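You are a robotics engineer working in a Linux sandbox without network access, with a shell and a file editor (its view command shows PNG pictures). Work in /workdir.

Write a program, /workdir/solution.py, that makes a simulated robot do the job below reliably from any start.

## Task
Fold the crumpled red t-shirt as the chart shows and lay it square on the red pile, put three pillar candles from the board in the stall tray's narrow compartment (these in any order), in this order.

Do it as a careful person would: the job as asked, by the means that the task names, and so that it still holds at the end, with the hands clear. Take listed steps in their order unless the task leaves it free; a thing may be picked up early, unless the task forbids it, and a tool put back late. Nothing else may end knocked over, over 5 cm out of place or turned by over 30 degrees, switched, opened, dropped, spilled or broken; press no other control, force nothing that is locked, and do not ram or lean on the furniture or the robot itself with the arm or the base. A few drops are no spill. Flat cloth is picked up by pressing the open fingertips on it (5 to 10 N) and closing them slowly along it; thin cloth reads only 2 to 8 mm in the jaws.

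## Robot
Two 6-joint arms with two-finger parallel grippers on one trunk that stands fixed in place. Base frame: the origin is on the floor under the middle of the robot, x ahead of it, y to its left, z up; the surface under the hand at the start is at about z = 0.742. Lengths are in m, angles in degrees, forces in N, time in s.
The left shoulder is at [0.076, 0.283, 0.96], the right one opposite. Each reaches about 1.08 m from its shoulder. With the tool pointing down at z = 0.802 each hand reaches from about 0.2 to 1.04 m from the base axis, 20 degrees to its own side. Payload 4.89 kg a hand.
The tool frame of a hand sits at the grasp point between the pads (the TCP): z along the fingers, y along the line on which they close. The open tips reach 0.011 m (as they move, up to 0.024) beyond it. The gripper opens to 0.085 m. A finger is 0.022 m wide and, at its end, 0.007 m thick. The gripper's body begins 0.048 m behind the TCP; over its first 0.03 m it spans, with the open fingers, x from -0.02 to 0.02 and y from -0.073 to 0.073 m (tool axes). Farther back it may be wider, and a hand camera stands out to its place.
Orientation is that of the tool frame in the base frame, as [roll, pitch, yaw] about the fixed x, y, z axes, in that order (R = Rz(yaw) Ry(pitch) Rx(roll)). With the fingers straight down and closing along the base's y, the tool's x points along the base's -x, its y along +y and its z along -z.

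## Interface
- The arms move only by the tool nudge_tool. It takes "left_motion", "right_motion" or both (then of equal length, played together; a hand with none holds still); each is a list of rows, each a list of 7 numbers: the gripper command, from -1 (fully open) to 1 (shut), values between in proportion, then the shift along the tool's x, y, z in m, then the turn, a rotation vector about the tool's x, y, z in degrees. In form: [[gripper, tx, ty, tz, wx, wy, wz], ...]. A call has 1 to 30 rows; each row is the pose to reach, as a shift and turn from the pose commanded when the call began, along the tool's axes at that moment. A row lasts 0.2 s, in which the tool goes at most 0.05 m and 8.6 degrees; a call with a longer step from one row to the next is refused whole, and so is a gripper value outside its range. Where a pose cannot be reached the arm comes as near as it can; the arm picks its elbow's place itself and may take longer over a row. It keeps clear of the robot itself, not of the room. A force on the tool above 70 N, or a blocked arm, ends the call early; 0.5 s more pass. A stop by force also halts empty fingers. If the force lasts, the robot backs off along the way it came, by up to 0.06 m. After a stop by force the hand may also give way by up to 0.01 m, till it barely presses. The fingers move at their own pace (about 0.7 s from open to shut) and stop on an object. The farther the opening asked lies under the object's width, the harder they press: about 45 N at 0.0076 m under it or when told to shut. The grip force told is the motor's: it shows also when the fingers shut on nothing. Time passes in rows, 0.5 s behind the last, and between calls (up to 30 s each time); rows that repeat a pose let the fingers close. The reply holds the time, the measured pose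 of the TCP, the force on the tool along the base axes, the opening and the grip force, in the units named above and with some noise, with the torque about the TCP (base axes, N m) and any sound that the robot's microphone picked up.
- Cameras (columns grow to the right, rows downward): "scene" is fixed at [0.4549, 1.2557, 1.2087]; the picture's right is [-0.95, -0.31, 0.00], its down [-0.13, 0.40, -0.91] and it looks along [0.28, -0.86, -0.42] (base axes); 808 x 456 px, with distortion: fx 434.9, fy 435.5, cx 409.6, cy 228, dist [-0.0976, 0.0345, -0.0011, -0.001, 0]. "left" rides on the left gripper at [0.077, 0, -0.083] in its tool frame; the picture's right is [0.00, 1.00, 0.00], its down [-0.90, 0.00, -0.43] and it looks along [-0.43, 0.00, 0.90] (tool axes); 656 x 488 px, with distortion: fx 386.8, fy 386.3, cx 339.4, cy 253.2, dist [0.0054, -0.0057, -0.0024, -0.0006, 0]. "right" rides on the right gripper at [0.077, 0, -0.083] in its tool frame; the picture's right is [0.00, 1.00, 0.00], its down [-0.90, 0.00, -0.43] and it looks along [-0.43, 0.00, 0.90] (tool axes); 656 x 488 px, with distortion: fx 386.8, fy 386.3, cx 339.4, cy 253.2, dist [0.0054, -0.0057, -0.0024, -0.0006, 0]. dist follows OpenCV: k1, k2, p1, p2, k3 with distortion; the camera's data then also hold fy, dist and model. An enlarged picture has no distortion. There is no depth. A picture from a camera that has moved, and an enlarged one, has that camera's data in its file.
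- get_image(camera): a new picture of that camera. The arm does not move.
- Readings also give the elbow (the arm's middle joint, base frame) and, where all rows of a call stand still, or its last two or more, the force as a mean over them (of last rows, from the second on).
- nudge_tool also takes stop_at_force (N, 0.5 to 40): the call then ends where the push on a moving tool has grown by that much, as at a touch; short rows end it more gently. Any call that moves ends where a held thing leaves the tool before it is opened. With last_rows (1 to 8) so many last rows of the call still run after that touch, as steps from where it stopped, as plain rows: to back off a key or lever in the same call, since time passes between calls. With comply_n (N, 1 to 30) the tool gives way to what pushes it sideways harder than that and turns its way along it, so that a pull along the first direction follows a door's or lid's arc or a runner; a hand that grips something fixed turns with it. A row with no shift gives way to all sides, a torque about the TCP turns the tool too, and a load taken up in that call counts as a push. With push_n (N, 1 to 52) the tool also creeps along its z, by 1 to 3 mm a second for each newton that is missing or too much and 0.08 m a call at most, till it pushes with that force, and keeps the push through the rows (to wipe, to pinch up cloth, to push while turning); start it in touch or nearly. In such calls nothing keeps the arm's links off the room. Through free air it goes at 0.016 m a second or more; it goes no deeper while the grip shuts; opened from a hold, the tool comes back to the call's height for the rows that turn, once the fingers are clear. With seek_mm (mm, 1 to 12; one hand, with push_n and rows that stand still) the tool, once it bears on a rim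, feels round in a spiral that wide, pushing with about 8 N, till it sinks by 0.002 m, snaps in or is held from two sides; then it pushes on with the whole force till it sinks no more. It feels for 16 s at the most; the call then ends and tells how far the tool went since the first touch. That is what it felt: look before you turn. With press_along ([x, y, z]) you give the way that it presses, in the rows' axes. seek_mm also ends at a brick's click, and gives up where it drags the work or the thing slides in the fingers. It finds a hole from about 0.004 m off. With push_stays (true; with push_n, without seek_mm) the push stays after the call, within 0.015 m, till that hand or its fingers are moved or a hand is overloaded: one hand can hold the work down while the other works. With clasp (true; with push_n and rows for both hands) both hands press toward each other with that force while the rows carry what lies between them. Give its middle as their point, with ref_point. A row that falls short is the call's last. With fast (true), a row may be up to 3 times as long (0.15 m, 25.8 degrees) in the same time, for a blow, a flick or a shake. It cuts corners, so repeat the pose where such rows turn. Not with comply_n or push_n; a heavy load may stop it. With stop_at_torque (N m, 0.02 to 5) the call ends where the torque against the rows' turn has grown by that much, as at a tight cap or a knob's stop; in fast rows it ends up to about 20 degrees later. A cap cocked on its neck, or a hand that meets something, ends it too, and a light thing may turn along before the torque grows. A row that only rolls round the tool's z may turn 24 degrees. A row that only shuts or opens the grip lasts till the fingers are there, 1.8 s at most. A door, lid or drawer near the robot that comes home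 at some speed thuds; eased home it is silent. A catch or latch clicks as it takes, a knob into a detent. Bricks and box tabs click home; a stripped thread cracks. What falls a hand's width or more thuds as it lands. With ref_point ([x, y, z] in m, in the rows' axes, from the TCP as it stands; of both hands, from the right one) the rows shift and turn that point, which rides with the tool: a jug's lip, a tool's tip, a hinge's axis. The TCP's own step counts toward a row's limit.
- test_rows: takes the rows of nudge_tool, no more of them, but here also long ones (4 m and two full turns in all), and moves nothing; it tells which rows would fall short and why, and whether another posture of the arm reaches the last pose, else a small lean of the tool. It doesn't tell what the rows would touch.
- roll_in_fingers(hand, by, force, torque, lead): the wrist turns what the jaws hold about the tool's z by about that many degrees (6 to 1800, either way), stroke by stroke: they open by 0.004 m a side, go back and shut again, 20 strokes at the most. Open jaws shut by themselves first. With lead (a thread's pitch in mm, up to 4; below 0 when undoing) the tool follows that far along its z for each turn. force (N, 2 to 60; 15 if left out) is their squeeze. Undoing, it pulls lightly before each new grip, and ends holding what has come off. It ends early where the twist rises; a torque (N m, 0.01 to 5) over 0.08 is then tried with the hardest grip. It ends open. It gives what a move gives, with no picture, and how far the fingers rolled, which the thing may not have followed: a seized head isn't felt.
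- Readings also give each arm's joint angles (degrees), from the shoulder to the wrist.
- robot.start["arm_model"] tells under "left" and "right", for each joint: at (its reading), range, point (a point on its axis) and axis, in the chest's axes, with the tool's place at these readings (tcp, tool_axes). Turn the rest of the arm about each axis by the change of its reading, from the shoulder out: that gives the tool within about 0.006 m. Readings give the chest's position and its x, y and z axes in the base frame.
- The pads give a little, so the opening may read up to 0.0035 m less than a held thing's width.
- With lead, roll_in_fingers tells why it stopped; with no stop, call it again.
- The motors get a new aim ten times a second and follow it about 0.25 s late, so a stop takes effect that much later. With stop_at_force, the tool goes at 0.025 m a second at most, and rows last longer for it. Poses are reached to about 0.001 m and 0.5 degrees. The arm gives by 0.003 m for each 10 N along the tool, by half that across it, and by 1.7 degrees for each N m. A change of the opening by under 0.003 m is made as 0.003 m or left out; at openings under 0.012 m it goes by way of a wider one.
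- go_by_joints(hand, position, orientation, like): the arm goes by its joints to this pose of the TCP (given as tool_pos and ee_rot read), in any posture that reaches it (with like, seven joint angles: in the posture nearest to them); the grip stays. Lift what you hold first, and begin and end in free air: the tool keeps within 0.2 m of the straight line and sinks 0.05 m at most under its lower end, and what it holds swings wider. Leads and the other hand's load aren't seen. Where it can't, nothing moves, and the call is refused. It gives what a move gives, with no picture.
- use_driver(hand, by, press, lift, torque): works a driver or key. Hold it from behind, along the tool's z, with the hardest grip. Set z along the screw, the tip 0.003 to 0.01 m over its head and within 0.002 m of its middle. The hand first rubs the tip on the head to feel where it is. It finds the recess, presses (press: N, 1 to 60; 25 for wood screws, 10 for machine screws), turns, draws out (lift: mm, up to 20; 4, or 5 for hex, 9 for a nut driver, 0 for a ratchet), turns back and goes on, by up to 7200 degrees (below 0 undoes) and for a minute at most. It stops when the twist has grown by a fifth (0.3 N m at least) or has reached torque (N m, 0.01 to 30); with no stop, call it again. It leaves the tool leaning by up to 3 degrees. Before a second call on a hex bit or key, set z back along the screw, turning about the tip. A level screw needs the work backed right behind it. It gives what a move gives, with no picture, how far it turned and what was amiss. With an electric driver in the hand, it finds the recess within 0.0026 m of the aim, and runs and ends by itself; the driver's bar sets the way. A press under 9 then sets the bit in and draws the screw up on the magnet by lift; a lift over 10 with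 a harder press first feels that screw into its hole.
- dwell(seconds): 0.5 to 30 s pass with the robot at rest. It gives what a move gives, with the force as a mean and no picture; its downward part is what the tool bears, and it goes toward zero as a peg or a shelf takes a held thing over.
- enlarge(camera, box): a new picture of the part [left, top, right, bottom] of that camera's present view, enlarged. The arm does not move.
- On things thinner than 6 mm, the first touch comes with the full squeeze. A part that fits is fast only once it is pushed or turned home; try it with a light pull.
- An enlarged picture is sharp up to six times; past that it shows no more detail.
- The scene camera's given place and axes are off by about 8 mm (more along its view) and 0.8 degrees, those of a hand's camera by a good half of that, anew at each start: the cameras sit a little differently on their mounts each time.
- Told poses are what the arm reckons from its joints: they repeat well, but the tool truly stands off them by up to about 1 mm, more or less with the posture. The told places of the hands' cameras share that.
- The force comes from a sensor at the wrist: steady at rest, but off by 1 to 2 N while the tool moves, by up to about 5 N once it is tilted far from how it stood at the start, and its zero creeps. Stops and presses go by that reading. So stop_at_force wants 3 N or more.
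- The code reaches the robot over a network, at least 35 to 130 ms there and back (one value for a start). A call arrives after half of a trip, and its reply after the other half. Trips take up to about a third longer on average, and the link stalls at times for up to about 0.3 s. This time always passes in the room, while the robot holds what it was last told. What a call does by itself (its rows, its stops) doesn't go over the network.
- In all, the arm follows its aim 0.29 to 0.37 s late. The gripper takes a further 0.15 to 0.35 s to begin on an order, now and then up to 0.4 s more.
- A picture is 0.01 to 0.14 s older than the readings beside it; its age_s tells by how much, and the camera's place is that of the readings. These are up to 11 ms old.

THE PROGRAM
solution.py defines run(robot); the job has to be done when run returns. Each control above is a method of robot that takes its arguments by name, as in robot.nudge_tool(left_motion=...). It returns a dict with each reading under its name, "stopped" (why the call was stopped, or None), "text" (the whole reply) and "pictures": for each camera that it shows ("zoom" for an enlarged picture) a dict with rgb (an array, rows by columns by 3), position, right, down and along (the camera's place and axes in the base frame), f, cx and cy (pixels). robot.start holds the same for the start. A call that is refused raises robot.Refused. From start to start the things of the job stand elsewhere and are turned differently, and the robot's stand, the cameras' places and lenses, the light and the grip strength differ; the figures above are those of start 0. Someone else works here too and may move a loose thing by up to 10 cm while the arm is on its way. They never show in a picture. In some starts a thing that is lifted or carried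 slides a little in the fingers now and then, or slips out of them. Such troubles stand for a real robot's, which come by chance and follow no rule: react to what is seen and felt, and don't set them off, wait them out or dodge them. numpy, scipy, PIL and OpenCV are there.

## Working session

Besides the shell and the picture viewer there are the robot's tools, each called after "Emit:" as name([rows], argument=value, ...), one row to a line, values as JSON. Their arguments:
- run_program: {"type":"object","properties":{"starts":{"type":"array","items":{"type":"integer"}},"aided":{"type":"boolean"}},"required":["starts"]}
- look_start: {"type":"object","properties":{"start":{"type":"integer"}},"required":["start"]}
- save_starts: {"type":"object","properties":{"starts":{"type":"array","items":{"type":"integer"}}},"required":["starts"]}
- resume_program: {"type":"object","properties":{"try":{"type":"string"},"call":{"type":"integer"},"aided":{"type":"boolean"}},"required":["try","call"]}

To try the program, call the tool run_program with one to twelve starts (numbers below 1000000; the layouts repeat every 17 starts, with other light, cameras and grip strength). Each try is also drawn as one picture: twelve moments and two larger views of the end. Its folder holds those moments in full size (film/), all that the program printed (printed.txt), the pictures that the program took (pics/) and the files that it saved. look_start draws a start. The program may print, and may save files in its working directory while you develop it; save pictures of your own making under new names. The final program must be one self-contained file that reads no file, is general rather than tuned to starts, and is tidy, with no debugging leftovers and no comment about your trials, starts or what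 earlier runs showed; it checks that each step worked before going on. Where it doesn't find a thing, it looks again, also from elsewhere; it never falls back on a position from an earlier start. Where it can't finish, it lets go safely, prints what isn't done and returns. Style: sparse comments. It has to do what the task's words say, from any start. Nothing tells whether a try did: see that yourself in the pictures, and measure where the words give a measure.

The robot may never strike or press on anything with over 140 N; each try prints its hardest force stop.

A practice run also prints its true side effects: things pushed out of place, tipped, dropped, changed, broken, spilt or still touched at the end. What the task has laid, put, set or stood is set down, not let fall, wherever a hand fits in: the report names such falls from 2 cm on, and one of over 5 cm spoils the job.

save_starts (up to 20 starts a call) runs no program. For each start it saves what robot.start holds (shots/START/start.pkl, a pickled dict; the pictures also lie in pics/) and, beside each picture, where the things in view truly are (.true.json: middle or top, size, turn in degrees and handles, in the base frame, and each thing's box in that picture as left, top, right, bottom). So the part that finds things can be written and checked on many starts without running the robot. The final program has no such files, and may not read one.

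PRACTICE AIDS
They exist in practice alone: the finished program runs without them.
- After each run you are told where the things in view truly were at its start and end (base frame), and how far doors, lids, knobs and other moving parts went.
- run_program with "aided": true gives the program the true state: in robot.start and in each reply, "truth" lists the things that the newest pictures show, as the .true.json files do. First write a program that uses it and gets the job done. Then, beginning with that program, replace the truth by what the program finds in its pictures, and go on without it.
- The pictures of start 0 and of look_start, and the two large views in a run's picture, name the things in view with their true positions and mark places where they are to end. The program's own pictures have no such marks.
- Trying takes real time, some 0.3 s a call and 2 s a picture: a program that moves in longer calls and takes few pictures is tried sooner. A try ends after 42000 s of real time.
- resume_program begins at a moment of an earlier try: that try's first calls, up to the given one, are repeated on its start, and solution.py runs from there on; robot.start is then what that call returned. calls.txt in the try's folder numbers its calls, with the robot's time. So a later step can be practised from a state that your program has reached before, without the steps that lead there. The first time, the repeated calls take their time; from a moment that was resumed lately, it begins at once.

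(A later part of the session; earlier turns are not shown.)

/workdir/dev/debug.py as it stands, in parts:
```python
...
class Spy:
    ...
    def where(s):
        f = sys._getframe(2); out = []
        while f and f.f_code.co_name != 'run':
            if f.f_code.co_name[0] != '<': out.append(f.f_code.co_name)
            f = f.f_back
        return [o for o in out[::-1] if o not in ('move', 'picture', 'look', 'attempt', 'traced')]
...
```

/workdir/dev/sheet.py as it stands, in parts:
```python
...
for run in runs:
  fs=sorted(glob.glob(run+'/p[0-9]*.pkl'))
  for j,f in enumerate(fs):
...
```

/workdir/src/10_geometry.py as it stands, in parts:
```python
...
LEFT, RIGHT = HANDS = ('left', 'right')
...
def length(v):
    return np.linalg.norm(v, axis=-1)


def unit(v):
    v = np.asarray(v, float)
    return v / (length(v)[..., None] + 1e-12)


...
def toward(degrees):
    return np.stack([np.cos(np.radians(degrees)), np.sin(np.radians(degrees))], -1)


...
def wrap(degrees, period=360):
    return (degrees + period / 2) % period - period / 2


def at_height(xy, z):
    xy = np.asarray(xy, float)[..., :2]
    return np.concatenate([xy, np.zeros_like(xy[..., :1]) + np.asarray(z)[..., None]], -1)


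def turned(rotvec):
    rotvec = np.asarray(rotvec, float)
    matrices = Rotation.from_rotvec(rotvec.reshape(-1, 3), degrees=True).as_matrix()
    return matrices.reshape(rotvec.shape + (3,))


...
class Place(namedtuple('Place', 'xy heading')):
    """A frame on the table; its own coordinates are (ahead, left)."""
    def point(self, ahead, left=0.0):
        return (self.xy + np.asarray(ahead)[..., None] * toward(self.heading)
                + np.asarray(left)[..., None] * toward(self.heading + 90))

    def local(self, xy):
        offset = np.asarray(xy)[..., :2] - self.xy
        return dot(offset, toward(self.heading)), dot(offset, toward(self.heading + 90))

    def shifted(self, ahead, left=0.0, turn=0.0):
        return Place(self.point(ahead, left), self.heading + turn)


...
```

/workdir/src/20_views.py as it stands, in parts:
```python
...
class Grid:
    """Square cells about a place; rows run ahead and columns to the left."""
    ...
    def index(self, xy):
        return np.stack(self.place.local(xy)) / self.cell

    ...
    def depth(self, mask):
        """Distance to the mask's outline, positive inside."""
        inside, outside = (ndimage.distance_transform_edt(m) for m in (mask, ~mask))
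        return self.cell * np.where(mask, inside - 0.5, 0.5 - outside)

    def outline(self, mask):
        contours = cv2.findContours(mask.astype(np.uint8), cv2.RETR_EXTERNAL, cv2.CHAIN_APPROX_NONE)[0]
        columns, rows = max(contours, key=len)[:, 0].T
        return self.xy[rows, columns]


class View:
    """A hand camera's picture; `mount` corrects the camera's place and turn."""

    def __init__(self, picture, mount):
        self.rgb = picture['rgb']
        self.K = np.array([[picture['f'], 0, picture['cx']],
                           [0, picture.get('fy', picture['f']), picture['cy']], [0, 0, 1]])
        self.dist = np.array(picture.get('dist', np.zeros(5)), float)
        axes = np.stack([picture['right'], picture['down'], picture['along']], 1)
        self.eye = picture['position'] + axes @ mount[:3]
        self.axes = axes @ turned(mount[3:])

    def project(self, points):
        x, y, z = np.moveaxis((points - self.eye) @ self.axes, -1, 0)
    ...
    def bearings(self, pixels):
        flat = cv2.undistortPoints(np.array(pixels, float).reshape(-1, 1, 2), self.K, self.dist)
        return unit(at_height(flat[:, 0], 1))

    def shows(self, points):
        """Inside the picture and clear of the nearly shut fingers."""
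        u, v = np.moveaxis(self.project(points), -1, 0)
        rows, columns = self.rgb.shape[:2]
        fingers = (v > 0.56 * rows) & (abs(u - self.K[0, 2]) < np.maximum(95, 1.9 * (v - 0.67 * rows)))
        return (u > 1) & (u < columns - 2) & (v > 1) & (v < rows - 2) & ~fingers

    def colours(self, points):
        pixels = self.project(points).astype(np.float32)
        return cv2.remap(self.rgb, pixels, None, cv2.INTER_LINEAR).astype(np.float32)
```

Emit:
run_program(starts=[9,10,11,12,13,14,15,16], aided=true)

```text
start 9: the program ran to its end; ended at 13 s after 12 calls; force stops 0; side effects: none; picture: runs/037_start9/film.png
truly, at the start (base frame, m): red t-shirt middle [0.926, -0.652, 0.758], its own corners (two of the hem, then the upper outer ends) [[0.885, -0.722, 0.737], [0.841, -0.555, 0.737], [0.965, -0.594, 0.736], [0.935, -0.675, 0.736]], the middle of its top edge [0.967, -0.592, 0.737], 19% lying open; pillar candle middle [0.564, -0.476, 0.778], turned -170.0 degrees; stall tray's narrow compartment top [0.705, 0.175, 0.737], turned -100.0 degrees; pillar candle middle [0.552, -0.405, 0.778], turned -170.0 degrees; pillar candle middle [0.576, -0.547, 0.778], turned -170.0 degrees; board middle [0.562, -0.466, 0.736], turned -170.0 degrees
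truly, at the end (base frame, m): red t-shirt middle [0.926, -0.652, 0.758], its own corners (two of the hem, then the upper outer ends) [[0.885, -0.722, 0.737], [0.841, -0.555, 0.737], [0.965, -0.594, 0.736], [0.935, -0.675, 0.736]], the middle of its top edge [0.967, -0.592, 0.737], 19% lying open; pillar candle middle [0.564, -0.476, 0.778], turned -170.0 degrees; stall tray's narrow compartment top [0.705, 0.175, 0.737], turned -100.0 degrees; pillar candle middle [0.552, -0.405, 0.778], turned -170.0 degrees; pillar candle middle [0.576, -0.547, 0.778], turned -170.0 degrees

start 10: the program ran to its end; ended at 13 s after 12 calls; force stops 0; side effects: none; picture: runs/037_start10/film.png
truly, at the start (base frame, m): red t-shirt middle [0.746, -0.428, 0.773], its own corners (two of the hem, then the upper outer ends) [[0.682, -0.476, 0.752], [0.705, -0.305, 0.752], [0.804, -0.389, 0.751], [0.745, -0.452, 0.751]], the middle of its top edge [0.807, -0.388, 0.752], 19% lying open; pillar candle middle [0.411, -0.237, 0.793], turned 119.0 degrees; stall tray's narrow compartment top [0.831, 0.452, 0.752], turned -139.0 degrees; pillar candle middle [0.537, -0.167, 0.793], turned 119.0 degrees; pillar candle middle [0.474, -0.202, 0.793], turned 119.0 degrees; plastic tray middle [0.723, -0.427, 0.764], turned -125.0 degrees; board middle [0.483, -0.197, 0.751], turned 119.0 degrees
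truly, at the end (base frame, m): red t-shirt middle [0.746, -0.428, 0.773], its own corners (two of the hem, then the upper outer ends) [[0.682, -0.476, 0.752], [0.705, -0.305, 0.752], [0.804, -0.389, 0.751], [0.745, -0.452, 0.751]], the middle of its top edge [0.807, -0.388, 0.752], 19% lying open; pillar candle middle [0.411, -0.237, 0.793], turned 119.0 degrees; stall tray's narrow compartment top [0.831, 0.452, 0.752], turned -139.0 degrees; pillar candle middle [0.537, -0.167, 0.793], turned 119.0 degrees; pillar candle middle [0.474, -0.202, 0.793], turned 119.0 degrees

start 11: the program ran to its end; ended at 13 s after 12 calls; force stops 0; side effects: none; picture: runs/037_start11/film.png
truly, at the start (base frame, m): red t-shirt middle [0.723, -0.339, 0.775], its own corners (two of the hem, then the upper outer ends) [[0.671, -0.401, 0.754], [0.656, -0.229, 0.754], [0.771, -0.289, 0.754], [0.728, -0.363, 0.754]], the middle of its top edge [0.773, -0.287, 0.754], 19% lying open; pillar candle middle [0.424, -0.133, 0.795], turned 6.0 degrees; stall tray's narrow compartment top [0.558, 0.431, 0.755], turned -99.0 degrees; pillar candle middle [0.431, -0.205, 0.795], turned 6.0 degrees; pillar candle middle [0.439, -0.277, 0.795], turned 6.0 degrees; plastic tray middle [0.7, -0.344, 0.767], turned -111.0 degrees; board middle [0.432, -0.215, 0.753], turned 6.0 degrees
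truly, at the end (base frame, m): red t-shirt middle [0.723, -0.339, 0.775], its own corners (two of the hem, then the upper outer ends) [[0.671, -0.401, 0.754], [0.656, -0.229, 0.754], [0.771, -0.289, 0.754], [0.728, -0.363, 0.754]], the middle of its top edge [0.773, -0.287, 0.754], 19% lying open; pillar candle middle [0.424, -0.133, 0.795], turned 6.0 degrees; stall tray's narrow compartment top [0.558, 0.431, 0.755], turned -99.0 degrees; pillar candle middle [0.431, -0.205, 0.795], turned 6.0 degrees; pillar candle middle [0.439, -0.277, 0.795], turned 6.0 degrees

start 12: the program ran to its end; ended at 14 s after 12 calls; force stops 0; side effects: none; picture: runs/037_start12/film.png
truly, at the start (base frame, m): red t-shirt middle [0.735, -0.347, 0.776], its own corners (two of the hem, then the upper outer ends) [[0.695, -0.417, 0.755], [0.648, -0.251, 0.755], [0.772, -0.288, 0.755], [0.744, -0.369, 0.755]], the middle of its top edge [0.774, -0.286, 0.755], 19% lying open; pillar candle middle [0.435, -0.25, 0.796], turned 76.0 degrees; stall tray's narrow compartment top [0.468, 0.497, 0.756], turned -106.0 degrees; pillar candle middle [0.366, -0.233, 0.796], turned 76.0 degrees; pillar candle middle [0.296, -0.215, 0.796], turned 76.0 degrees; board middle [0.375, -0.235, 0.754], turned 76.0 degrees; plastic tray middle [0.713, -0.355, 0.768], turned -101.0 degrees; folding chart middle [0.96, 0.063, 0.882], turned -98.0 degrees
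truly, at the end (base frame, m): red t-shirt middle [0.735, -0.347, 0.776], its own corners (two of the hem, then the upper outer ends) [[0.695, -0.417, 0.755], [0.648, -0.251, 0.755], [0.772, -0.288, 0.755], [0.744, -0.369, 0.755]], the middle of its top edge [0.774, -0.286, 0.755], 19% lying open; pillar candle middle [0.435, -0.25, 0.796], turned 76.0 degrees; stall tray's narrow compartment top [0.468, 0.497, 0.756], turned -106.0 degrees; pillar candle middle [0.366, -0.233, 0.796], turned 76.0 degrees; pillar candle middle [0.296, -0.215, 0.796], turned 76.0 degrees

start 13: the program ran to its end; ended at 13 s after 12 calls; force stops 0; side effects: none; picture: runs/037_start13/film.png
truly, at the start (base frame, m): red t-shirt middle [0.799, -0.321, 0.776], its own corners (two of the hem, then the upper outer ends) [[0.777, -0.399, 0.755], [0.693, -0.248, 0.755], [0.822, -0.256, 0.754], [0.813, -0.341, 0.754]], the middle of its top edge [0.823, -0.253, 0.755], 19% lying open; pillar candle middle [0.506, -0.338, 0.796], turned 178.0 degrees; stall tray's narrow compartment top [0.41, 0.364, 0.755], turned -70.0 degrees; pillar candle middle [0.509, -0.266, 0.796], turned 178.0 degrees; pillar candle middle [0.512, -0.194, 0.796], turned 178.0 degrees; board middle [0.51, -0.256, 0.754], turned 178.0 degrees; plastic tray middle [0.78, -0.335, 0.767], turned -88.0 degrees; folded red t-shirt middle [0.575, 0.424, 0.786], turned -69.0 degrees; stall tray middle [0.545, 0.414, 0.76], turned -70.0 degrees; folded red t-shirt middle [0.582, 0.432, 0.765], turned -70.0 degrees
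truly, at the end (base frame, m): red t-shirt middle [0.799, -0.321, 0.776], its own corners (two of the hem, then the upper outer ends) [[0.777, -0.399, 0.755], [0.693, -0.248, 0.755], [0.822, -0.256, 0.754], [0.813, -0.341, 0.754]], the middle of its top edge [0.823, -0.253, 0.755], 19% lying open; pillar candle middle [0.506, -0.338, 0.796], turned 178.0 degrees; stall tray's narrow compartment top [0.41, 0.364, 0.755], turned -70.0 degrees; pillar candle middle [0.509, -0.266, 0.796], turned 178.0 degrees; pillar candle middle [0.512, -0.194, 0.796], turned 178.0 degrees

start 14: the program ran to its end; ended at 13 s after 12 calls; force stops 0; side effects: none; picture: runs/037_start14/film.png
truly, at the start (base frame, m): red t-shirt middle [1.114, -0.529, 0.758], its own corners (two of the hem, then the upper outer ends) [[1.092, -0.607, 0.737], [1.006, -0.457, 0.737], [1.136, -0.464, 0.737], [1.128, -0.549, 0.736]], the middle of its top edge [1.137, -0.461, 0.737], 19% lying open; pillar candle middle [0.81, -0.429, 0.778], turned 173.0 degrees; stall tray's narrow compartment top [0.782, 0.334, 0.737], turned -110.0 degrees; pillar candle middle [0.802, -0.5, 0.778], turned 173.0 degrees; pillar candle middle [0.818, -0.357, 0.778], turned 173.0 degrees
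truly, at the end (base frame, m): red t-shirt middle [1.114, -0.529, 0.758], its own corners (two of the hem, then the upper outer ends) [[1.092, -0.607, 0.737], [1.006, -0.457, 0.737], [1.136, -0.464, 0.737], [1.128, -0.549, 0.736]], the middle of its top edge [1.137, -0.461, 0.737], 19% lying open; pillar candle middle [0.81, -0.429, 0.778], turned 173.0 degrees; stall tray's narrow compartment top [0.782, 0.334, 0.737], turned -110.0 degrees; pillar candle middle [0.802, -0.5, 0.778], turned 173.0 degrees; pillar candle middle [0.818, -0.357, 0.778], turned 173.0 degrees

start 15: the program ran to its end; ended at 13 s after 12 calls; force stops 0; side effects: none; picture: runs/037_start15/film.png
truly, at the start (base frame, m): red t-shirt middle [1.001, -0.58, 0.769], its own corners (two of the hem, then the upper outer ends) [[0.966, -0.653, 0.748], [0.908, -0.491, 0.748], [1.034, -0.519, 0.747], [1.011, -0.602, 0.747]], the middle of its top edge [1.036, -0.517, 0.748], 19% lying open; pillar candle middle [0.705, -0.519, 0.789], turned -168.0 degrees; stall tray's narrow compartment top [0.712, 0.231, 0.748], turned -110.0 degrees; pillar candle middle [0.691, -0.448, 0.789], turned -168.0 degrees; pillar candle middle [0.676, -0.378, 0.789], turned -168.0 degrees; board middle [0.689, -0.438, 0.747], turned -168.0 degrees
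truly, at the end (base frame, m): red t-shirt middle [1.001, -0.58, 0.769], its own corners (two of the hem, then the upper outer ends) [[0.966, -0.653, 0.748], [0.908, -0.491, 0.748], [1.034, -0.519, 0.747], [1.011, -0.602, 0.747]], the middle of its top edge [1.036, -0.517, 0.748], 19% lying open; pillar candle middle [0.705, -0.519, 0.789], turned -168.0 degrees; stall tray's narrow compartment top [0.712, 0.231, 0.748], turned -110.0 degrees; pillar candle middle [0.691, -0.448, 0.789], turned -168.0 degrees; pillar candle middle [0.676, -0.378, 0.789], turned -168.0 degrees

start 16: the program ran to its end; ended at 14 s after 12 calls; force stops 0; side effects: none; picture: runs/037_start16/film.png
truly, at the start (base frame, m): red t-shirt middle [0.899, -0.335, 0.771], its own corners (two of the hem, then the upper outer ends) [[0.882, -0.414, 0.749], [0.788, -0.269, 0.749], [0.918, -0.268, 0.749], [0.915, -0.354, 0.749]], the middle of its top edge [0.919, -0.265, 0.75], 19% lying open; pillar candle middle [0.599, -0.455, 0.79], turned 7.0 degrees; stall tray's narrow compartment top [0.336, 0.35, 0.75], turned -70.0 degrees; pillar candle middle [0.59, -0.384, 0.79], turned 7.0 degrees; pillar candle middle [0.581, -0.312, 0.79], turned 7.0 degrees; board middle [0.592, -0.394, 0.748], turned 7.0 degrees; plastic tray middle [0.881, -0.35, 0.762], turned -84.0 degrees
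truly, at the end (base frame, m): red t-shirt middle [0.899, -0.335, 0.771], its own corners (two of the hem, then the upper outer ends) [[0.882, -0.414, 0.749], [0.788, -0.269, 0.749], [0.918, -0.268, 0.749], [0.915, -0.354, 0.749]], the middle of its top edge [0.919, -0.265, 0.75], 19% lying open; pillar candle middle [0.599, -0.455, 0.79], turned 7.0 degrees; pillar candle middle [0.59, -0.384, 0.79], turned 7.0 degrees; pillar candle middle [0.581, -0.312, 0.79], turned 7.0 degrees
```

```bash
cd /workdir; ASP=.75 python3 dev/sheet.py '036_start[0258]' 8 250
```

```text
(no output)
```

View /tmp/a.png

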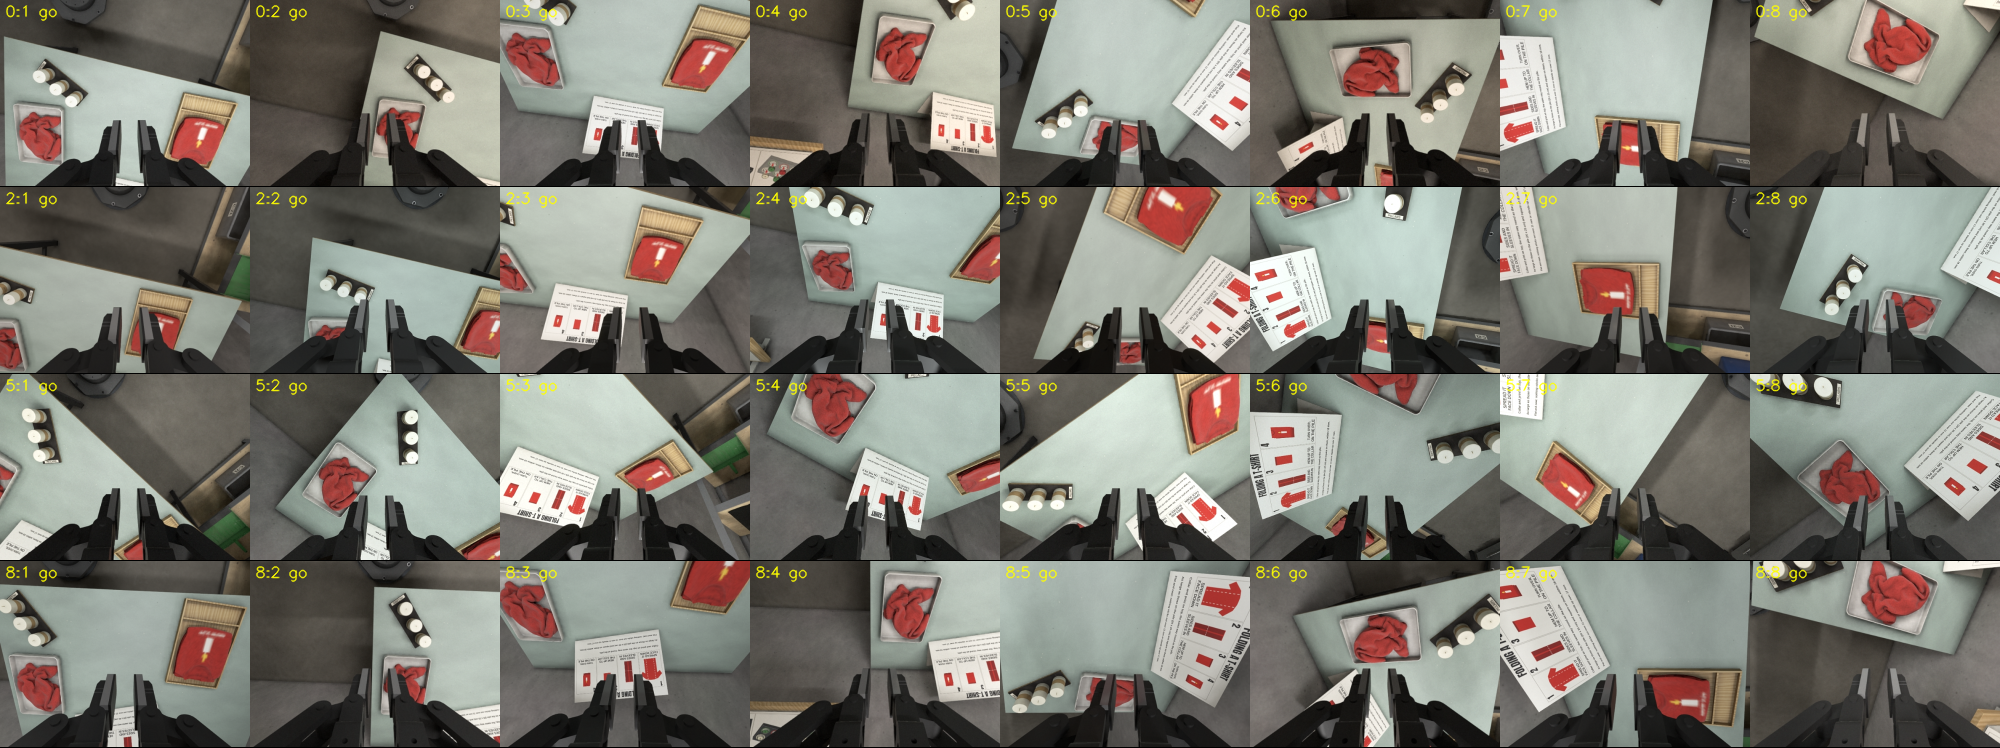

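```bash
cd /workdir && cat >> src/20_views.py <<'E'


def fit_mounts(shots):
    """Correct both cameras' mounts so that rays to matched features meet."""
    sift, seen = cv2.SIFT_create(contrastThreshold=0.015), []
    for hand, picture in shots:
        view = View(picture, np.zeros(6))
        keys, codes = sift.detectAndCompute(cv2.cvtColor(view.rgb, cv2.COLOR_RGB2GRAY), None)
        if len(keys) > 20:
            rays = view.bearings(np.array([key.pt for key in keys]) - 0.25)
            keep = view.shows(view.eye + rays @ view.axes.T)
            seen.append((HANDS.index(hand), view, rays[keep], codes[keep]))
    pairs = []
    for a, b in itertools.combinations(seen, 2):
        matches = [(m[0].queryIdx, m[0].trainIdx) for m in cv2.BFMatcher().knnMatch(a[3], b[3], k=2)
                   if len(m) == 2 and m[0].distance < 0.75 * m[1].distance]
        if len(matches) >= 6:
            pairs.append([(s[0], s[1], s[2][list(picks)]) for s, picks in zip((a, b), zip(*matches))])
    spread = np.array([0.004] * 3 + [0.4] * 3)

    def misses(x, scale):
        mounts, errors = x.reshape(2, 6) * spread, [x]
        for pair in pairs:
            a, b = (rays @ (view.axes @ turned(mounts[i, 3:])).T for i, view, rays in pair)
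            base = unit(np.subtract(*(view.eye + view.axes @ mounts[i, :3] for i, view, _ in pair)))
            miss = np.cross(a, b) @ base / np.hypot(length(np.cross(a, base)), length(np.cross(b, base)))
            errors.append(np.tanh(miss / scale))
        return np.concatenate(errors)

    x = np.zeros(12)
    for scale in (0.015, 0.005, 0.0015):
        x = optimize.least_squares(misses, x, args=(scale,), max_nfev=20).x
    return dict(zip(HANDS, x.reshape(2, 6) * spread))
E
cat > dev/load.py <<'E'
import glob,pickle,sys,os,time,re,json
for _f in sorted(glob.glob('/workdir/src/*.py')): exec(compile(open(_f).read(),_f,'exec'))
np.set_printoptions(precision=4, suppress=True, linewidth=200)
def pics(run): return [pickle.load(open(f,'rb')) for f in sorted(glob.glob(run+'/p[0-9]*.pkl'))]
def runs(*pat): return sorted([r for p in pat for r in glob.glob(f'/workdir/runs/{p}'+('' if '_' in p else '_*'))],key=lambda r:int(r.split('start')[-1]))
def truth(P):
    T={}
    for p in P:
        for t in p.get('truth') or []:
            L=T.setdefault(t['name'],[]); k=t.get('centre',t.get('top'))
            if not any(np.allclose(k,u.get('centre',u.get('top')),atol=.003) for u in L): L.append(t)
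    return T
def sheet(ims,cols,f='/tmp/a.png'):
    H=max(i.shape[0] for i in ims); W=max(i.shape[1] for i in ims)
    ims=[np.pad(np.clip(i,0,255).astype(np.uint8),((0,H-i.shape[0]),(0,W-i.shape[1]),(0,0))) for i in ims]
    while len(ims)%cols: ims.append(ims[0]*0)
    cv2.imwrite(f,np.vstack([np.hstack(ims[j:j+cols]) for j in range(0,len(ims),cols)])[:,:,::-1])
def upright(im,label=''):
    im=np.ascontiguousarray(np.clip(im,0,255)[::-1,::-1].astype(np.uint8)); cv2.putText(im,str(label),(3,15),0,.5,(255,255,0),1,cv2.LINE_AA); return im
E
cat > /tmp/t.py <<'E'
exec(open('/workdir/dev/load.py').read())
M={}
for run in runs('036','037'):
    P=pics(run); t0=time.time(); m=fit_mounts([(p['cam'],p) for p in P]); dt=time.time()-t0; M[run]=m
    T=truth(P); out=[]
    for mm in ({h:np.zeros(6) for h in HANDS},m):
        E=[]
        for p in P:
            v=View(p,mm[p['cam']])
            for c in T['pillar candle']:
                g=Grid(Place(np.array(c['centre'][:2]),0),.045,.045,.001); X=at_height(g.xy,c['foot_top_z'][1])
                if not v.shows(X).all(): continue
                im=v.colours(X).min(-1); r=length(g.xy-c['centre'][:2]); k=np.where(r<.0225,(r>.018)/((r>.018)&(r<.0225)).sum(),-1.*(r<.027)/((r>=.0225)&(r<.027)).sum())[17:-17,17:-17].astype('f4')
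                s=cv2.matchTemplate(im,k,cv2.TM_CCORR); E.append(np.array(np.unravel_index(s.argmax(),s.shape))-17)
        E=np.array(E); out.append((len(E),np.median(length(E)).round(1),length(E).max().round(1),np.median(E,0)))
    print(run[-7:],round(dt,1),(m[LEFT]*[1e3,1e3,1e3,1,1,1]).round(1),(m[RIGHT]*[1e3,1e3,1e3,1,1,1]).round(1),*[' '.join(map(str,o))+' |' for o in out])
pickle.dump(M,open('/tmp/mounts.pkl','wb'))
E
python3 /tmp/t.py
```

```text
_start0 1.7 [-0.6 -3.7 -3.   0.3  0.1  0.5] [ 0.7  0.9 -0.2 -0.7  0.7  0.1] 10 10.3 14.1 [ 4.  -8.5] | 11 2.0 2.8 [-1.  1.] |
_start1 2.2 [ 1.3  2.2  1.2  0.3  0.1 -0.2] [-1.7  1.3  4.5  0.1 -0.1 -0.2] 12 3.0 5.1 [-2.  1.] | 12 1.0 2.2 [-1.  -0.5] |
_start2 1.8 [-0.1 -6.6  2.2 -0.3 -0.1 -0.1] [ 2.8  0.3  0.2 -0.4  0.1 -0.1] 3 7.2 8.1 [-6. -4.] | 4 1.2 2.2 [-1.  -0.5] |
_start3 1.9 [-0.5  1.1 -0.9 -0.6 -0.1 -0.1] [0.5 2.1 0.1 0.3 0.2 0.4] 8 4.3 14.6 [ 1.5 -3. ] | 8 1.2 2.0 [ 0.5 -0.5] |
_start4 2.5 [-2.3 -0.7 -0.2 -0.5  0.1  0.4] [ 5.5  3.5 -8.7 -0.1 -0.7  0.3] 7 3.6 5.4 [-2. -1.] | 8 2.0 3.0 [-2.  0.] |
_start5 2.0 [ 0.5 -0.7 -2.2  0.2  0.3 -0.1] [ 3.4 -2.9 -1.1  0.4  0.1  0.1] 10 5.2 9.2 [ 2.5 -1.5] | 10 2.2 3.2 [-1.   0.5] |
_start6 2.3 [ 1.  -0.9 -2.3  0.3 -0.3 -0.1] [ 0.2  2.4 -3.4 -0.3 -0.  -0.2] 7 4.5 6.3 [1. 0.] | 7 1.4 2.2 [0. 1.] |
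_start7 1.7 [-2.3 -0.7 -2.8  0.   0.3 -0.4] [ 0.4  0.9  2.1 -0.  -0.1 -0.3] 10 2.2 3.2 [-1.  2.] | 10 1.0 2.0 [ 0.  -0.5] |
_start8 2.1 [ 3.2  0.5  6.  -0.5  0.2 -0.4] [ 1.4  4.5 -4.2 -0.2  0.1 -0.1] 10 10.4 13.5 [-7.  -4.5] | 10 1.2 2.2 [0.  0.5] |
_start9 1.8 [-1.4  5.6 -0.3 -0.6  0.5  0.1] [-0.9  2.6 -1.1  0.  -0.3 -0.9] 6 8.6 10.0 [-1.  7.] | 6 1.0 1.0 [0. 0.] |
start10 2.1 [-0.3  0.8 15.2  0.1  0.2  0.3] [ 6.7  0.9  3.6 -0.2  0.1 -0. ] 9 9.2 14.2 [-3. -7.] | 8 1.0 1.4 [0.5 0. ] |
start11 2.3 [ 2.2 -0.2 -2.5  0.1 -0.1 -0.1] [ 1.6  5.2 11.1  0.2 -0.1  0.1] 5 8.0 8.1 [-8.  1.] | 5 1.4 2.2 [-1.  1.] |
start12 2.2 [-1.2  1.1  3.1 -0.3  0.3  0.3] [ 5.5  3.8  9.3  0.   0.  -0.5] 2 8.8 9.5 [-8.  -3.5] | 2 0.5 1.0 [-0.5  0. ] |
start13 1.6 [ 4.7  5.9 -4.3  0.2 -0.3  0.3] [  1.9   3.8 -13.8  -0.   -0.2   0.2] 8 7.2 8.6 [4.5 1. ] | 9 1.4 2.0 [-1.  0.] |
start14 2.0 [-2.8 -0.1  4.3  0.  -0.4  0. ] [ 3.5  2.5 -5.   0.2 -0.1  0.2] 5 2.2 4.5 [-1.  0.] | 5 3.6 3.6 [-3.  2.] |
start15 1.5 [-0.2 -0.5 -7.7  0.2  0.2  0.1] [ 1.   3.   1.   0.3 -0.3  0. ] 4 3.0 4.1 [-1.   2.5] | 4 2.1 2.2 [-1.  1.] |
start16 2.2 [-1.7 -1.4 -7.5  0.  -0.3 -0.1] [-2.   2.9  2.1  0.  -0.1  0.9] 7 2.0 8.0 [0. 0.] | 7 1.0 2.2 [ 0. -1.] |
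```

```bash
cd /workdir && cat > /tmp/t.py <<'E'
exec(open('/workdir/dev/load.py').read())
ims=[]
for run in runs('036','037'):
    P=pics(run); o=[]
    for h in HANDS:
        for p in P:
            if p['cam']!=h: continue
            f=cv2.blur(p['rgb'],(3,3)).astype('f4')+4; l=f.mean(-1); th=cv2.threshold(l.astype('u1'),0,255,cv2.THRESH_OTSU)[0]
            c=np.log(f[...,::2]/f[...,1:2]); m=np.median(c[l>th],0); o.append(m)
            if p is P[2] and len(ims)<12:
                d=c-m; ims.append(cv2.resize(np.dstack([128+d[...,0]*600,l,128+d[...,1]*600]),None,fx=.7,fy=.7))
    print(run[-7:],*[(x*100).round().astype(int) for x in o])
sheet(ims,4)
E
python3 /tmp/t.py
```

```text
_start0 [-6 -5] [-6 -4] [-6 -4] [-6 -4] [-1 -9] [-1 -9] [ -1 -10] [ -2 -10]
_start1 [-1 -9] [-1 -8] [-1 -8] [ 0 -8] [-6 -5] [-5 -5] [-6 -5] [-6 -5]
_start2 [-4 -6] [-4 -6] [-4 -6] [-4 -6] [-9 -4] [-10  -4] [-9 -4] [-9 -4]
_start3 [-5 -7] [-5 -7] [-5 -7] [-4 -6] [-5 -7] [-5 -6] [-6 -7] [-6 -7]
_start4 [-5 -8] [-5 -8] [-5 -8] [-4 -8] [-4 -8] [-3 -8] [-4 -8] [-3 -8]
_start5 [-6 -6] [-6 -5] [-6 -6] [-6 -5] [-8 -5] [-8 -5] [-8 -5] [-8 -5]
_start6 [-9 -6] [-10  -6] [-10  -6] [-9 -6] [ -5 -10] [ -5 -10] [ -5 -10] [ -5 -10]
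_start7 [-11  -4] [-10  -3] [-10  -3] [-10  -3] [-8 -5] [-8 -5] [-8 -5] [-8 -5]
_start8 [-7 -5] [-7 -5] [-7 -4] [-7 -4] [-5 -5] [-5 -5] [-6 -5] [ 1 -5]
_start9 [-4 -3] [-4 -3] [-4 -4] [-4 -4] [-6 -3] [-6 -3] [-6 -3] [-6 -3]
start10 [-2 -9] [-2 -9] [-2 -9] [-2 -9] [-3 -8] [-4 -8] [-3 -8] [-3 -8]
start11 [-8 -4] [-8 -4] [-8 -3] [-8 -3] [-9 -3] [-9 -2] [-9 -3] [-9 -2]
start12 [-4 -4] [-4 -3] [-4 -3] [-3 -3] [-5 -5] [-5 -5] [-6 -6] [-5 -5]
start13 [-6 -6] [-5 -6] [-5 -6] [-5 -6] [-6 -5] [-5 -4] [-6 -5] [-6 -5]
start14 [  0 -10] [  0 -10] [  0 -10] [  0 -10] [-7 -5] [-8 -5] [-7 -5] [-7 -5]
start15 [-11  -2] [-11  -2] [-11  -2] [-11  -2] [-4 -5] [-4 -5] [-4 -5] [-4 -5]
start16 [-4 -6] [-4 -6] [-3 -5] [-3 -5] [-6 -4] [-6 -4] [-7 -4] [-6 -4]
```

View /tmp/a.png

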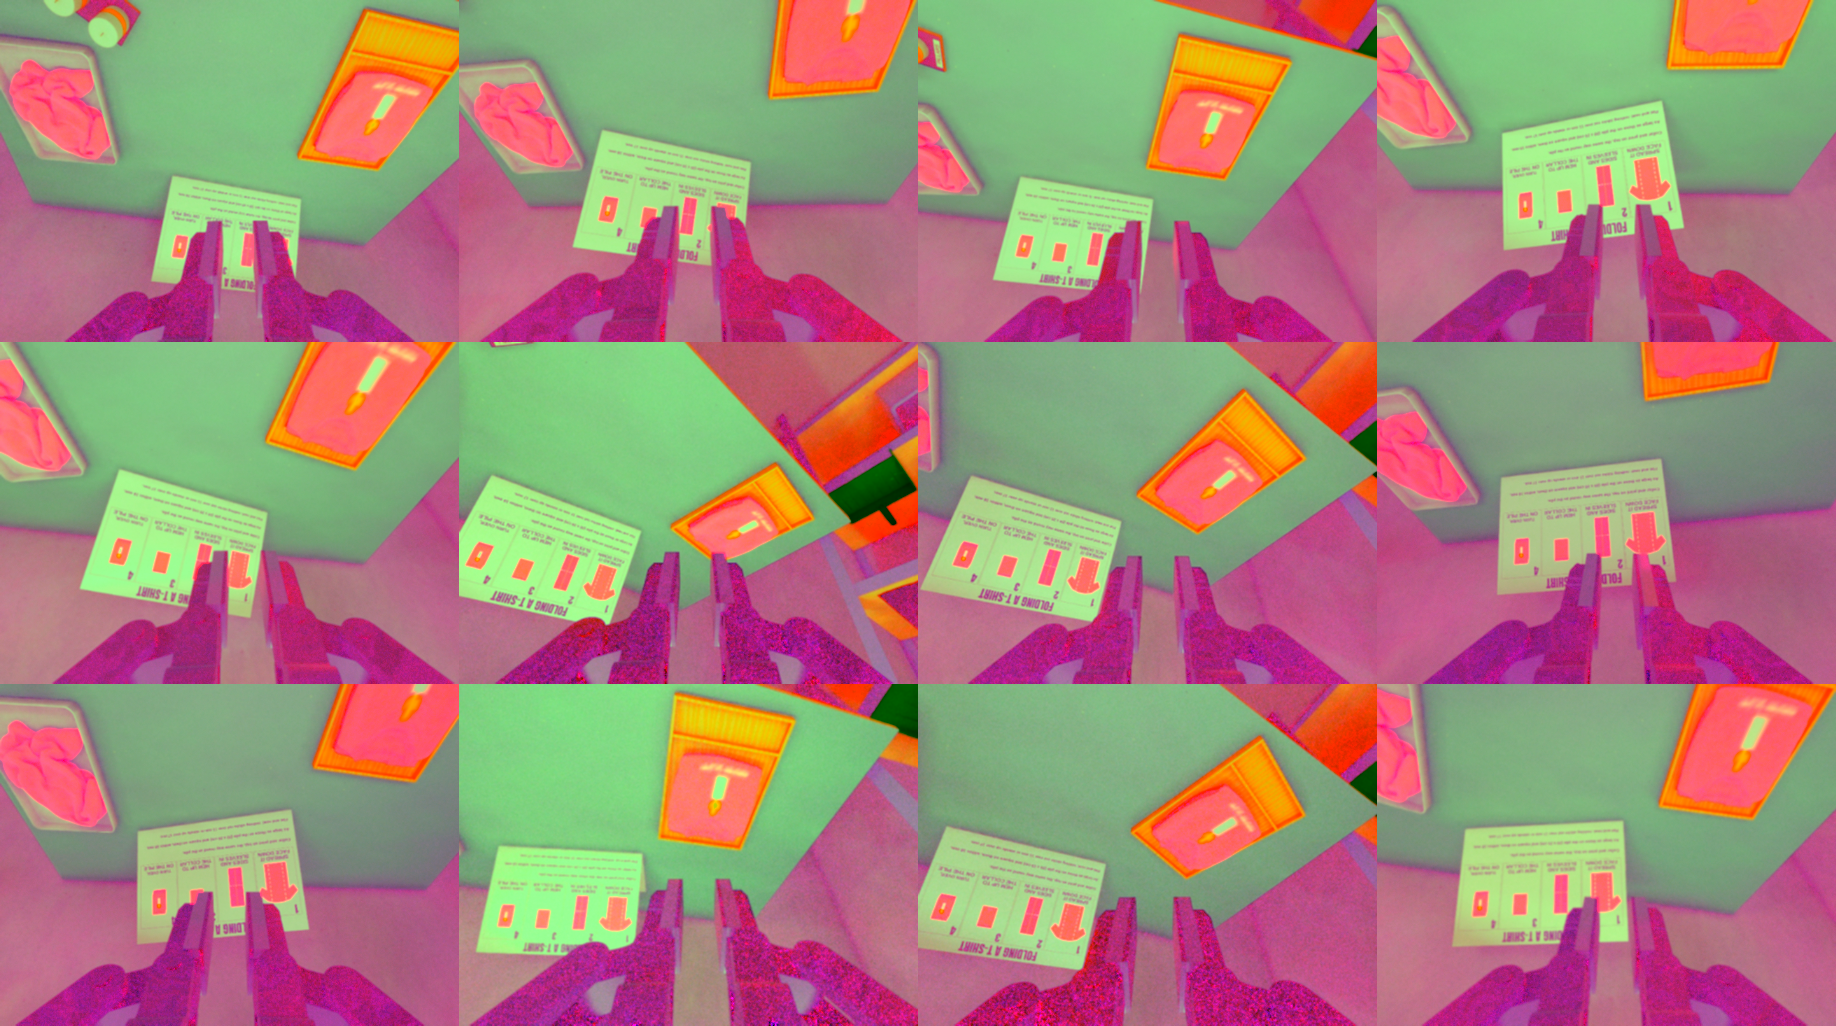

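```bash
cd /workdir && python3 - <<'E'
s=open('src/20_views.py').read()
s=s.replace('''class View:
    """A hand camera's picture; `mount` corrects the camera's place and turn."""

    def __init__(self, picture, mount):
        self.rgb = picture['rgb']
''','''Colours = namedtuple('Colours', 'shown light warm table wood red')


class View:
    """A hand camera's picture; `mount` corrects its place and `tint` makes the table grey."""

    def __init__(self, picture, mount=np.zeros(6), tint=np.ones(3)):
        self.rgb, self.tint = picture['rgb'], tint
''')
s=s.replace('''        return cv2.remap(self.rgb, pixels, None, cv2.INTER_LINEAR).astype(np.float32)
''','''        smooth = cv2.GaussianBlur(self.rgb.astype(np.float32), (0, 0), 0.6)
        r, g, b = np.moveaxis((cv2.remap(smooth, pixels, None, cv2.INTER_LINEAR) + 4) / self.tint, -1, 0)
        warm, blue, shown = np.log(r / g), np.log(b / g), self.shows(points)
        return Colours(shown, g, warm,
                       shown & (abs(warm) < 0.035) & (abs(blue) < 0.04) & (g > 65),
                       shown & (warm > 0.08) & (blue < -0.1) & (warm < -2.2 * blue) & (g > 30),
                       shown & (warm > 0.4) & (warm > -2.2 * blue) & (r > 30))


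def table_tint(pictures):
    """The commonest tint among the bright pixels."""
    pixels = np.concatenate([cv2.blur(p['rgb'], (5, 5))[::4, ::4].reshape(-1, 3) for p in pictures]) + 4.0
    bright = pixels[pixels[:, 1] > max(125, np.median(pixels[:, 1]))]
    tints = bright / bright[:, 1:2]
    tint = np.median(tints, 0)
    return np.median(tints[length(tints - tint) < 0.03], 0)
''')
s=s.replace("View(picture, np.zeros(6))","View(picture)")
open('src/20_views.py','w').write(s)
E
cat > src/40_scene.py <<'E'


# ---------------------------------------------------------------- things on the table

TRAY_HALF = (0.182, 0.122)
TRAY_RIM = 0.022
TRAY_FLOOR = 0.006
COMPARTMENT = -0.144  # ahead of the tray's middle
PILE_TOP = 0.047
CANDLE_RADIUS = 0.0235
CANDLE_HEIGHT = 0.075
BOARD_TOP = 0.009

Box = namedtuple('Box', 'place ahead left')
Stall = namedtuple('Stall', 'tray pile')


def tidy(mask, cells=1):
    return ndimage.binary_opening(ndimage.binary_closing(mask, iterations=cells), iterations=cells)


def blob(mask, weight):
    """The connected part of the mask that holds the most weight."""
    labels, count = ndimage.label(mask)
    sums = ndimage.sum(weight, labels, np.arange(1, count + 1))
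    return labels == 1 + np.argmax(sums) if count and max(sums) > 0 else np.zeros_like(mask)


def outside(box, xy):
    ahead, left = box.place.local(xy)
    return np.maximum(abs(ahead) - box.ahead, abs(left) - box.left)


def fit_box(outline, heading=None):
    """The box along most of an outline; it heads along its longer side unless told."""
    middle, size, angle = cv2.minAreaRect(np.float32(outline))
    if heading is None:
        heading = angle + 90 * (size[1] > size[0])
    quarters = round((heading - angle) / 90)
    start = [*middle, angle + 90 * quarters, *np.roll(size, quarters) / 2]
    x = optimize.least_squares(lambda x: outside(Box(Place(x[:2], x[2]), *x[3:]), outline), start,
                               loss='soft_l1', f_scale=0.001, x_scale=[1, 1, 400, 1, 1]).x
    return Box(Place(x[:2], x[2]), *x[3:])


def agreed(views, grid, z, test):
    """The cells where most of the views that show them pass the test."""
    colours = [view.colours(at_height(grid.xy, z)) for view in views]
    return sum(test(c).astype(int) for c in colours) > 0.5 * sum(c.shown.astype(int) for c in colours)


def find_stall(views, grid, table_z, on_table):
    def filled(z, test):
        return ndimage.binary_fill_holes(tidy(agreed(views, grid, table_z + z, test), 2))

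    wood = agreed(views, grid, table_z + TRAY_RIM, lambda c: c.wood)
    solid = filled(0.002, lambda c: c.wood | c.red) & filled(TRAY_RIM, lambda c: c.wood | c.red)
    tray = blob(tidy(solid & on_table, 3), wood)
    pile = tray & filled(0.03, lambda c: c.red) & filled(0.04, lambda c: c.red)
    if pile.sum() * grid.cell ** 2 < 0.03:
        return None
    box = fit_box(grid.outline(tray))
    if length(np.subtract(box[1:], TRAY_HALF)) > 0.006 + 2 * grid.cell:
        return None
    place = box.place
    if place.local(grid.xy[pile].mean(0))[0] < 0:
        place = place.shifted(0, 0, 180)
    place = Place(place.xy, wrap(place.heading))
    return Stall(place, fit_box(grid.outline(pile), place.heading))


def find_candles(view, grid, top_z):
    """Middles of the bright discs of a candle's width at this height."""
    colours = view.colours(at_height(grid.xy, top_z))
    white = np.float32(np.log(colours.light) - abs(colours.warm - 0.06))
    contrasts = []
    for spoke in toward(np.arange(0, 360, 15)) / grid.cell:
        inner, outer = (ndimage.shift(white, -spoke * radius, order=1, mode='nearest')
                        for radius in (CANDLE_RADIUS - 0.0055, CANDLE_RADIUS + 0.003))
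        contrasts.append(np.clip(inner - outer, -0.12, 0.12) / 0.12)
    score = np.mean(contrasts, 0) * (grid.depth(colours.shown & (colours.light > 110)) > 0.008)
    score[grid.depth(colours.shown) < CANDLE_RADIUS] = 0
    labels, count = ndimage.label(score > 0.7)
    return [np.average(grid.xy[labels == i], 0, score[labels == i] - 0.7)
            for i in range(1, count + 1) if score[labels == i].max() > 0.8]
E
cat > /tmp/t.py <<'E'
exec(open('/workdir/dev/load.py').read())
M=pickle.load(open('/tmp/mounts.pkl','rb')); ims=[]
for run in runs('036','037'):
    P=pics(run); T=truth(P); zt=T['pillar candle'][0]['foot_top_z'][0]-.009
    tint={h:table_tint([p for p in P if p['cam']==h]) for h in HANDS}
    V=[View(p,M[run][p['cam']],tint[p['cam']]) for p in P]
    g=Grid(Place(np.array([.85,.1]),0),.75,1.1,.005)
    C=[v.colours(at_height(g.xy,zt)) for v in V]
    free=np.any([tidy(c.table,1) for c in C],0); free=tidy(free,2); free=blob(free,free)
    hull=cv2.fillConvexPoly(np.zeros(g.shape,'u1'),cv2.convexHull(np.argwhere(free)[:,::-1].astype('i4')),1)>0
    s=find_stall(V,g,zt,g.depth(hull)>-.02)
    tc=T["stall tray's narrow compartment"][0]; tp=[t for t in T.get('folded red t-shirt',[]) if t['centre'][2]>zt+.025]
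    print(run[-7:],s and (((s.tray.point(COMPARTMENT)-tc['top'][:2])*1e3).round(),round(s.tray.heading-tc['yaw']-90,1),np.array(s.tray.local(s.pile.place.xy)).round(3),round(s.pile.place.heading-s.tray.heading,1),np.round(s.pile[1:],3)*2),end=' ')
    tcs=np.array([c['centre'][:2] for c in T['pillar candle']]); gc=Grid(Place(tcs.mean(0),0),.3,.3,.002); E=[];miss=0
    for v in V:
        f=find_candles(v,gc,zt+.084); E+=[length(tcs-x).min()*1e3 for x in f]
        miss+=sum(v.shows(at_height(c+.03*toward(np.arange(0,360,30)),zt+.084)).all() and not any(length(x-c)<.01 for x in f) for c in tcs)
    print(len(E),miss,np.round(np.median(E),1),np.round(max(E+[0]),1))
    red=agreed(V,g,zt+.03,lambda c:c.red)
    ims.append(upright(np.dstack([red*255,free*160,hull*120]),run[-2:])[:, 20:-20])
sheet(ims,5)
E
python3 /tmp/t.py 2>&1 | sed 's/np.float64//g;s/array//g'
```

```text
_start0 (([-0.,  1.]), (0.0), ([ 0.028, -0.003]), (0.0), ([0.222, 0.202])) 19 0 1.8 187.0
_start1 (([ 0., -2.]), (-0.2), ([ 0.029, -0.001]), (-0.7), ([0.222, 0.198])) 22 0 2.4 263.7
_start2 (([-2., -1.]), (0.3), ([ 0.027, -0.001]), (0.3), ([0.222, 0.2  ])) 13 0 3.5 216.0
_start3 (([ 2., -1.]), (-0.7), ([0.03 , 0.001]), (-0.5), ([0.22 , 0.198])) 17 0 2.2 208.6
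_start4 (([-2., -3.]), (0.1), ([ 0.029, -0.001]), (-0.2), ([0.22, 0.2 ])) 23 0 26.6 230.5
_start5 (([ 1., -4.]), (0.0), ([ 0.028, -0.006]), (-2.4), ([0.224, 0.21 ])) 23 0 4.5 267.3
_start6 (([-0.,  1.]), (-0.5), ([ 0.028, -0.003]), (-0.7), ([0.224, 0.202])) 22 0 18.0 199.6
_start7 (([ 1., -1.]), (0.3), ([ 0.03 , -0.001]), (-1.0), ([0.222, 0.2  ])) 18 0 1.7 257.4
_start8 (([ 1., -0.]), (0.4), ([ 0.029, -0.002]), (-1.0), ([0.22 , 0.202])) 22 0 57.7 278.0
_start9 (([-1., -0.]), (-0.5), ([ 0.027, -0.002]), (-0.7), ([0.222, 0.198])) 10 1 2.4 263.4
start10 (([-1., -1.]), (-0.4), ([ 0.03 , -0.003]), (-1.0), ([0.222, 0.202])) 19 0 2.1 258.5
start11 (([-1.,  1.]), (0.0), ([ 0.029, -0.002]), (-0.4), ([0.222, 0.2  ])) 17 0 152.7 248.6
start12 (([-1., -4.]), (0.8), ([ 0.03 , -0.001]), (-1.8), ([0.22, 0.2 ])) 11 0 14.7 230.1
start13 (([-0.,  0.]), (0.0), ([ 0.029, -0.002]), (-2.8), ([0.222, 0.194])) 16 0 2.6 218.8
start14 (([-0.,  1.]), (0.0), ([ 0.027, -0.002]), (0.1), ([0.224, 0.2  ])) 13 0 8.0 186.7
start15 (([-0., -0.]), (0.1), ([ 0.029, -0.002]), (0.2), ([0.224, 0.198])) 7 0 2.7 196.7
start16 (([ 1., -3.]), (0.2), ([0.028, 0.   ]), (-0.8), ([0.22 , 0.198])) 16 0 2.1 232.7
```

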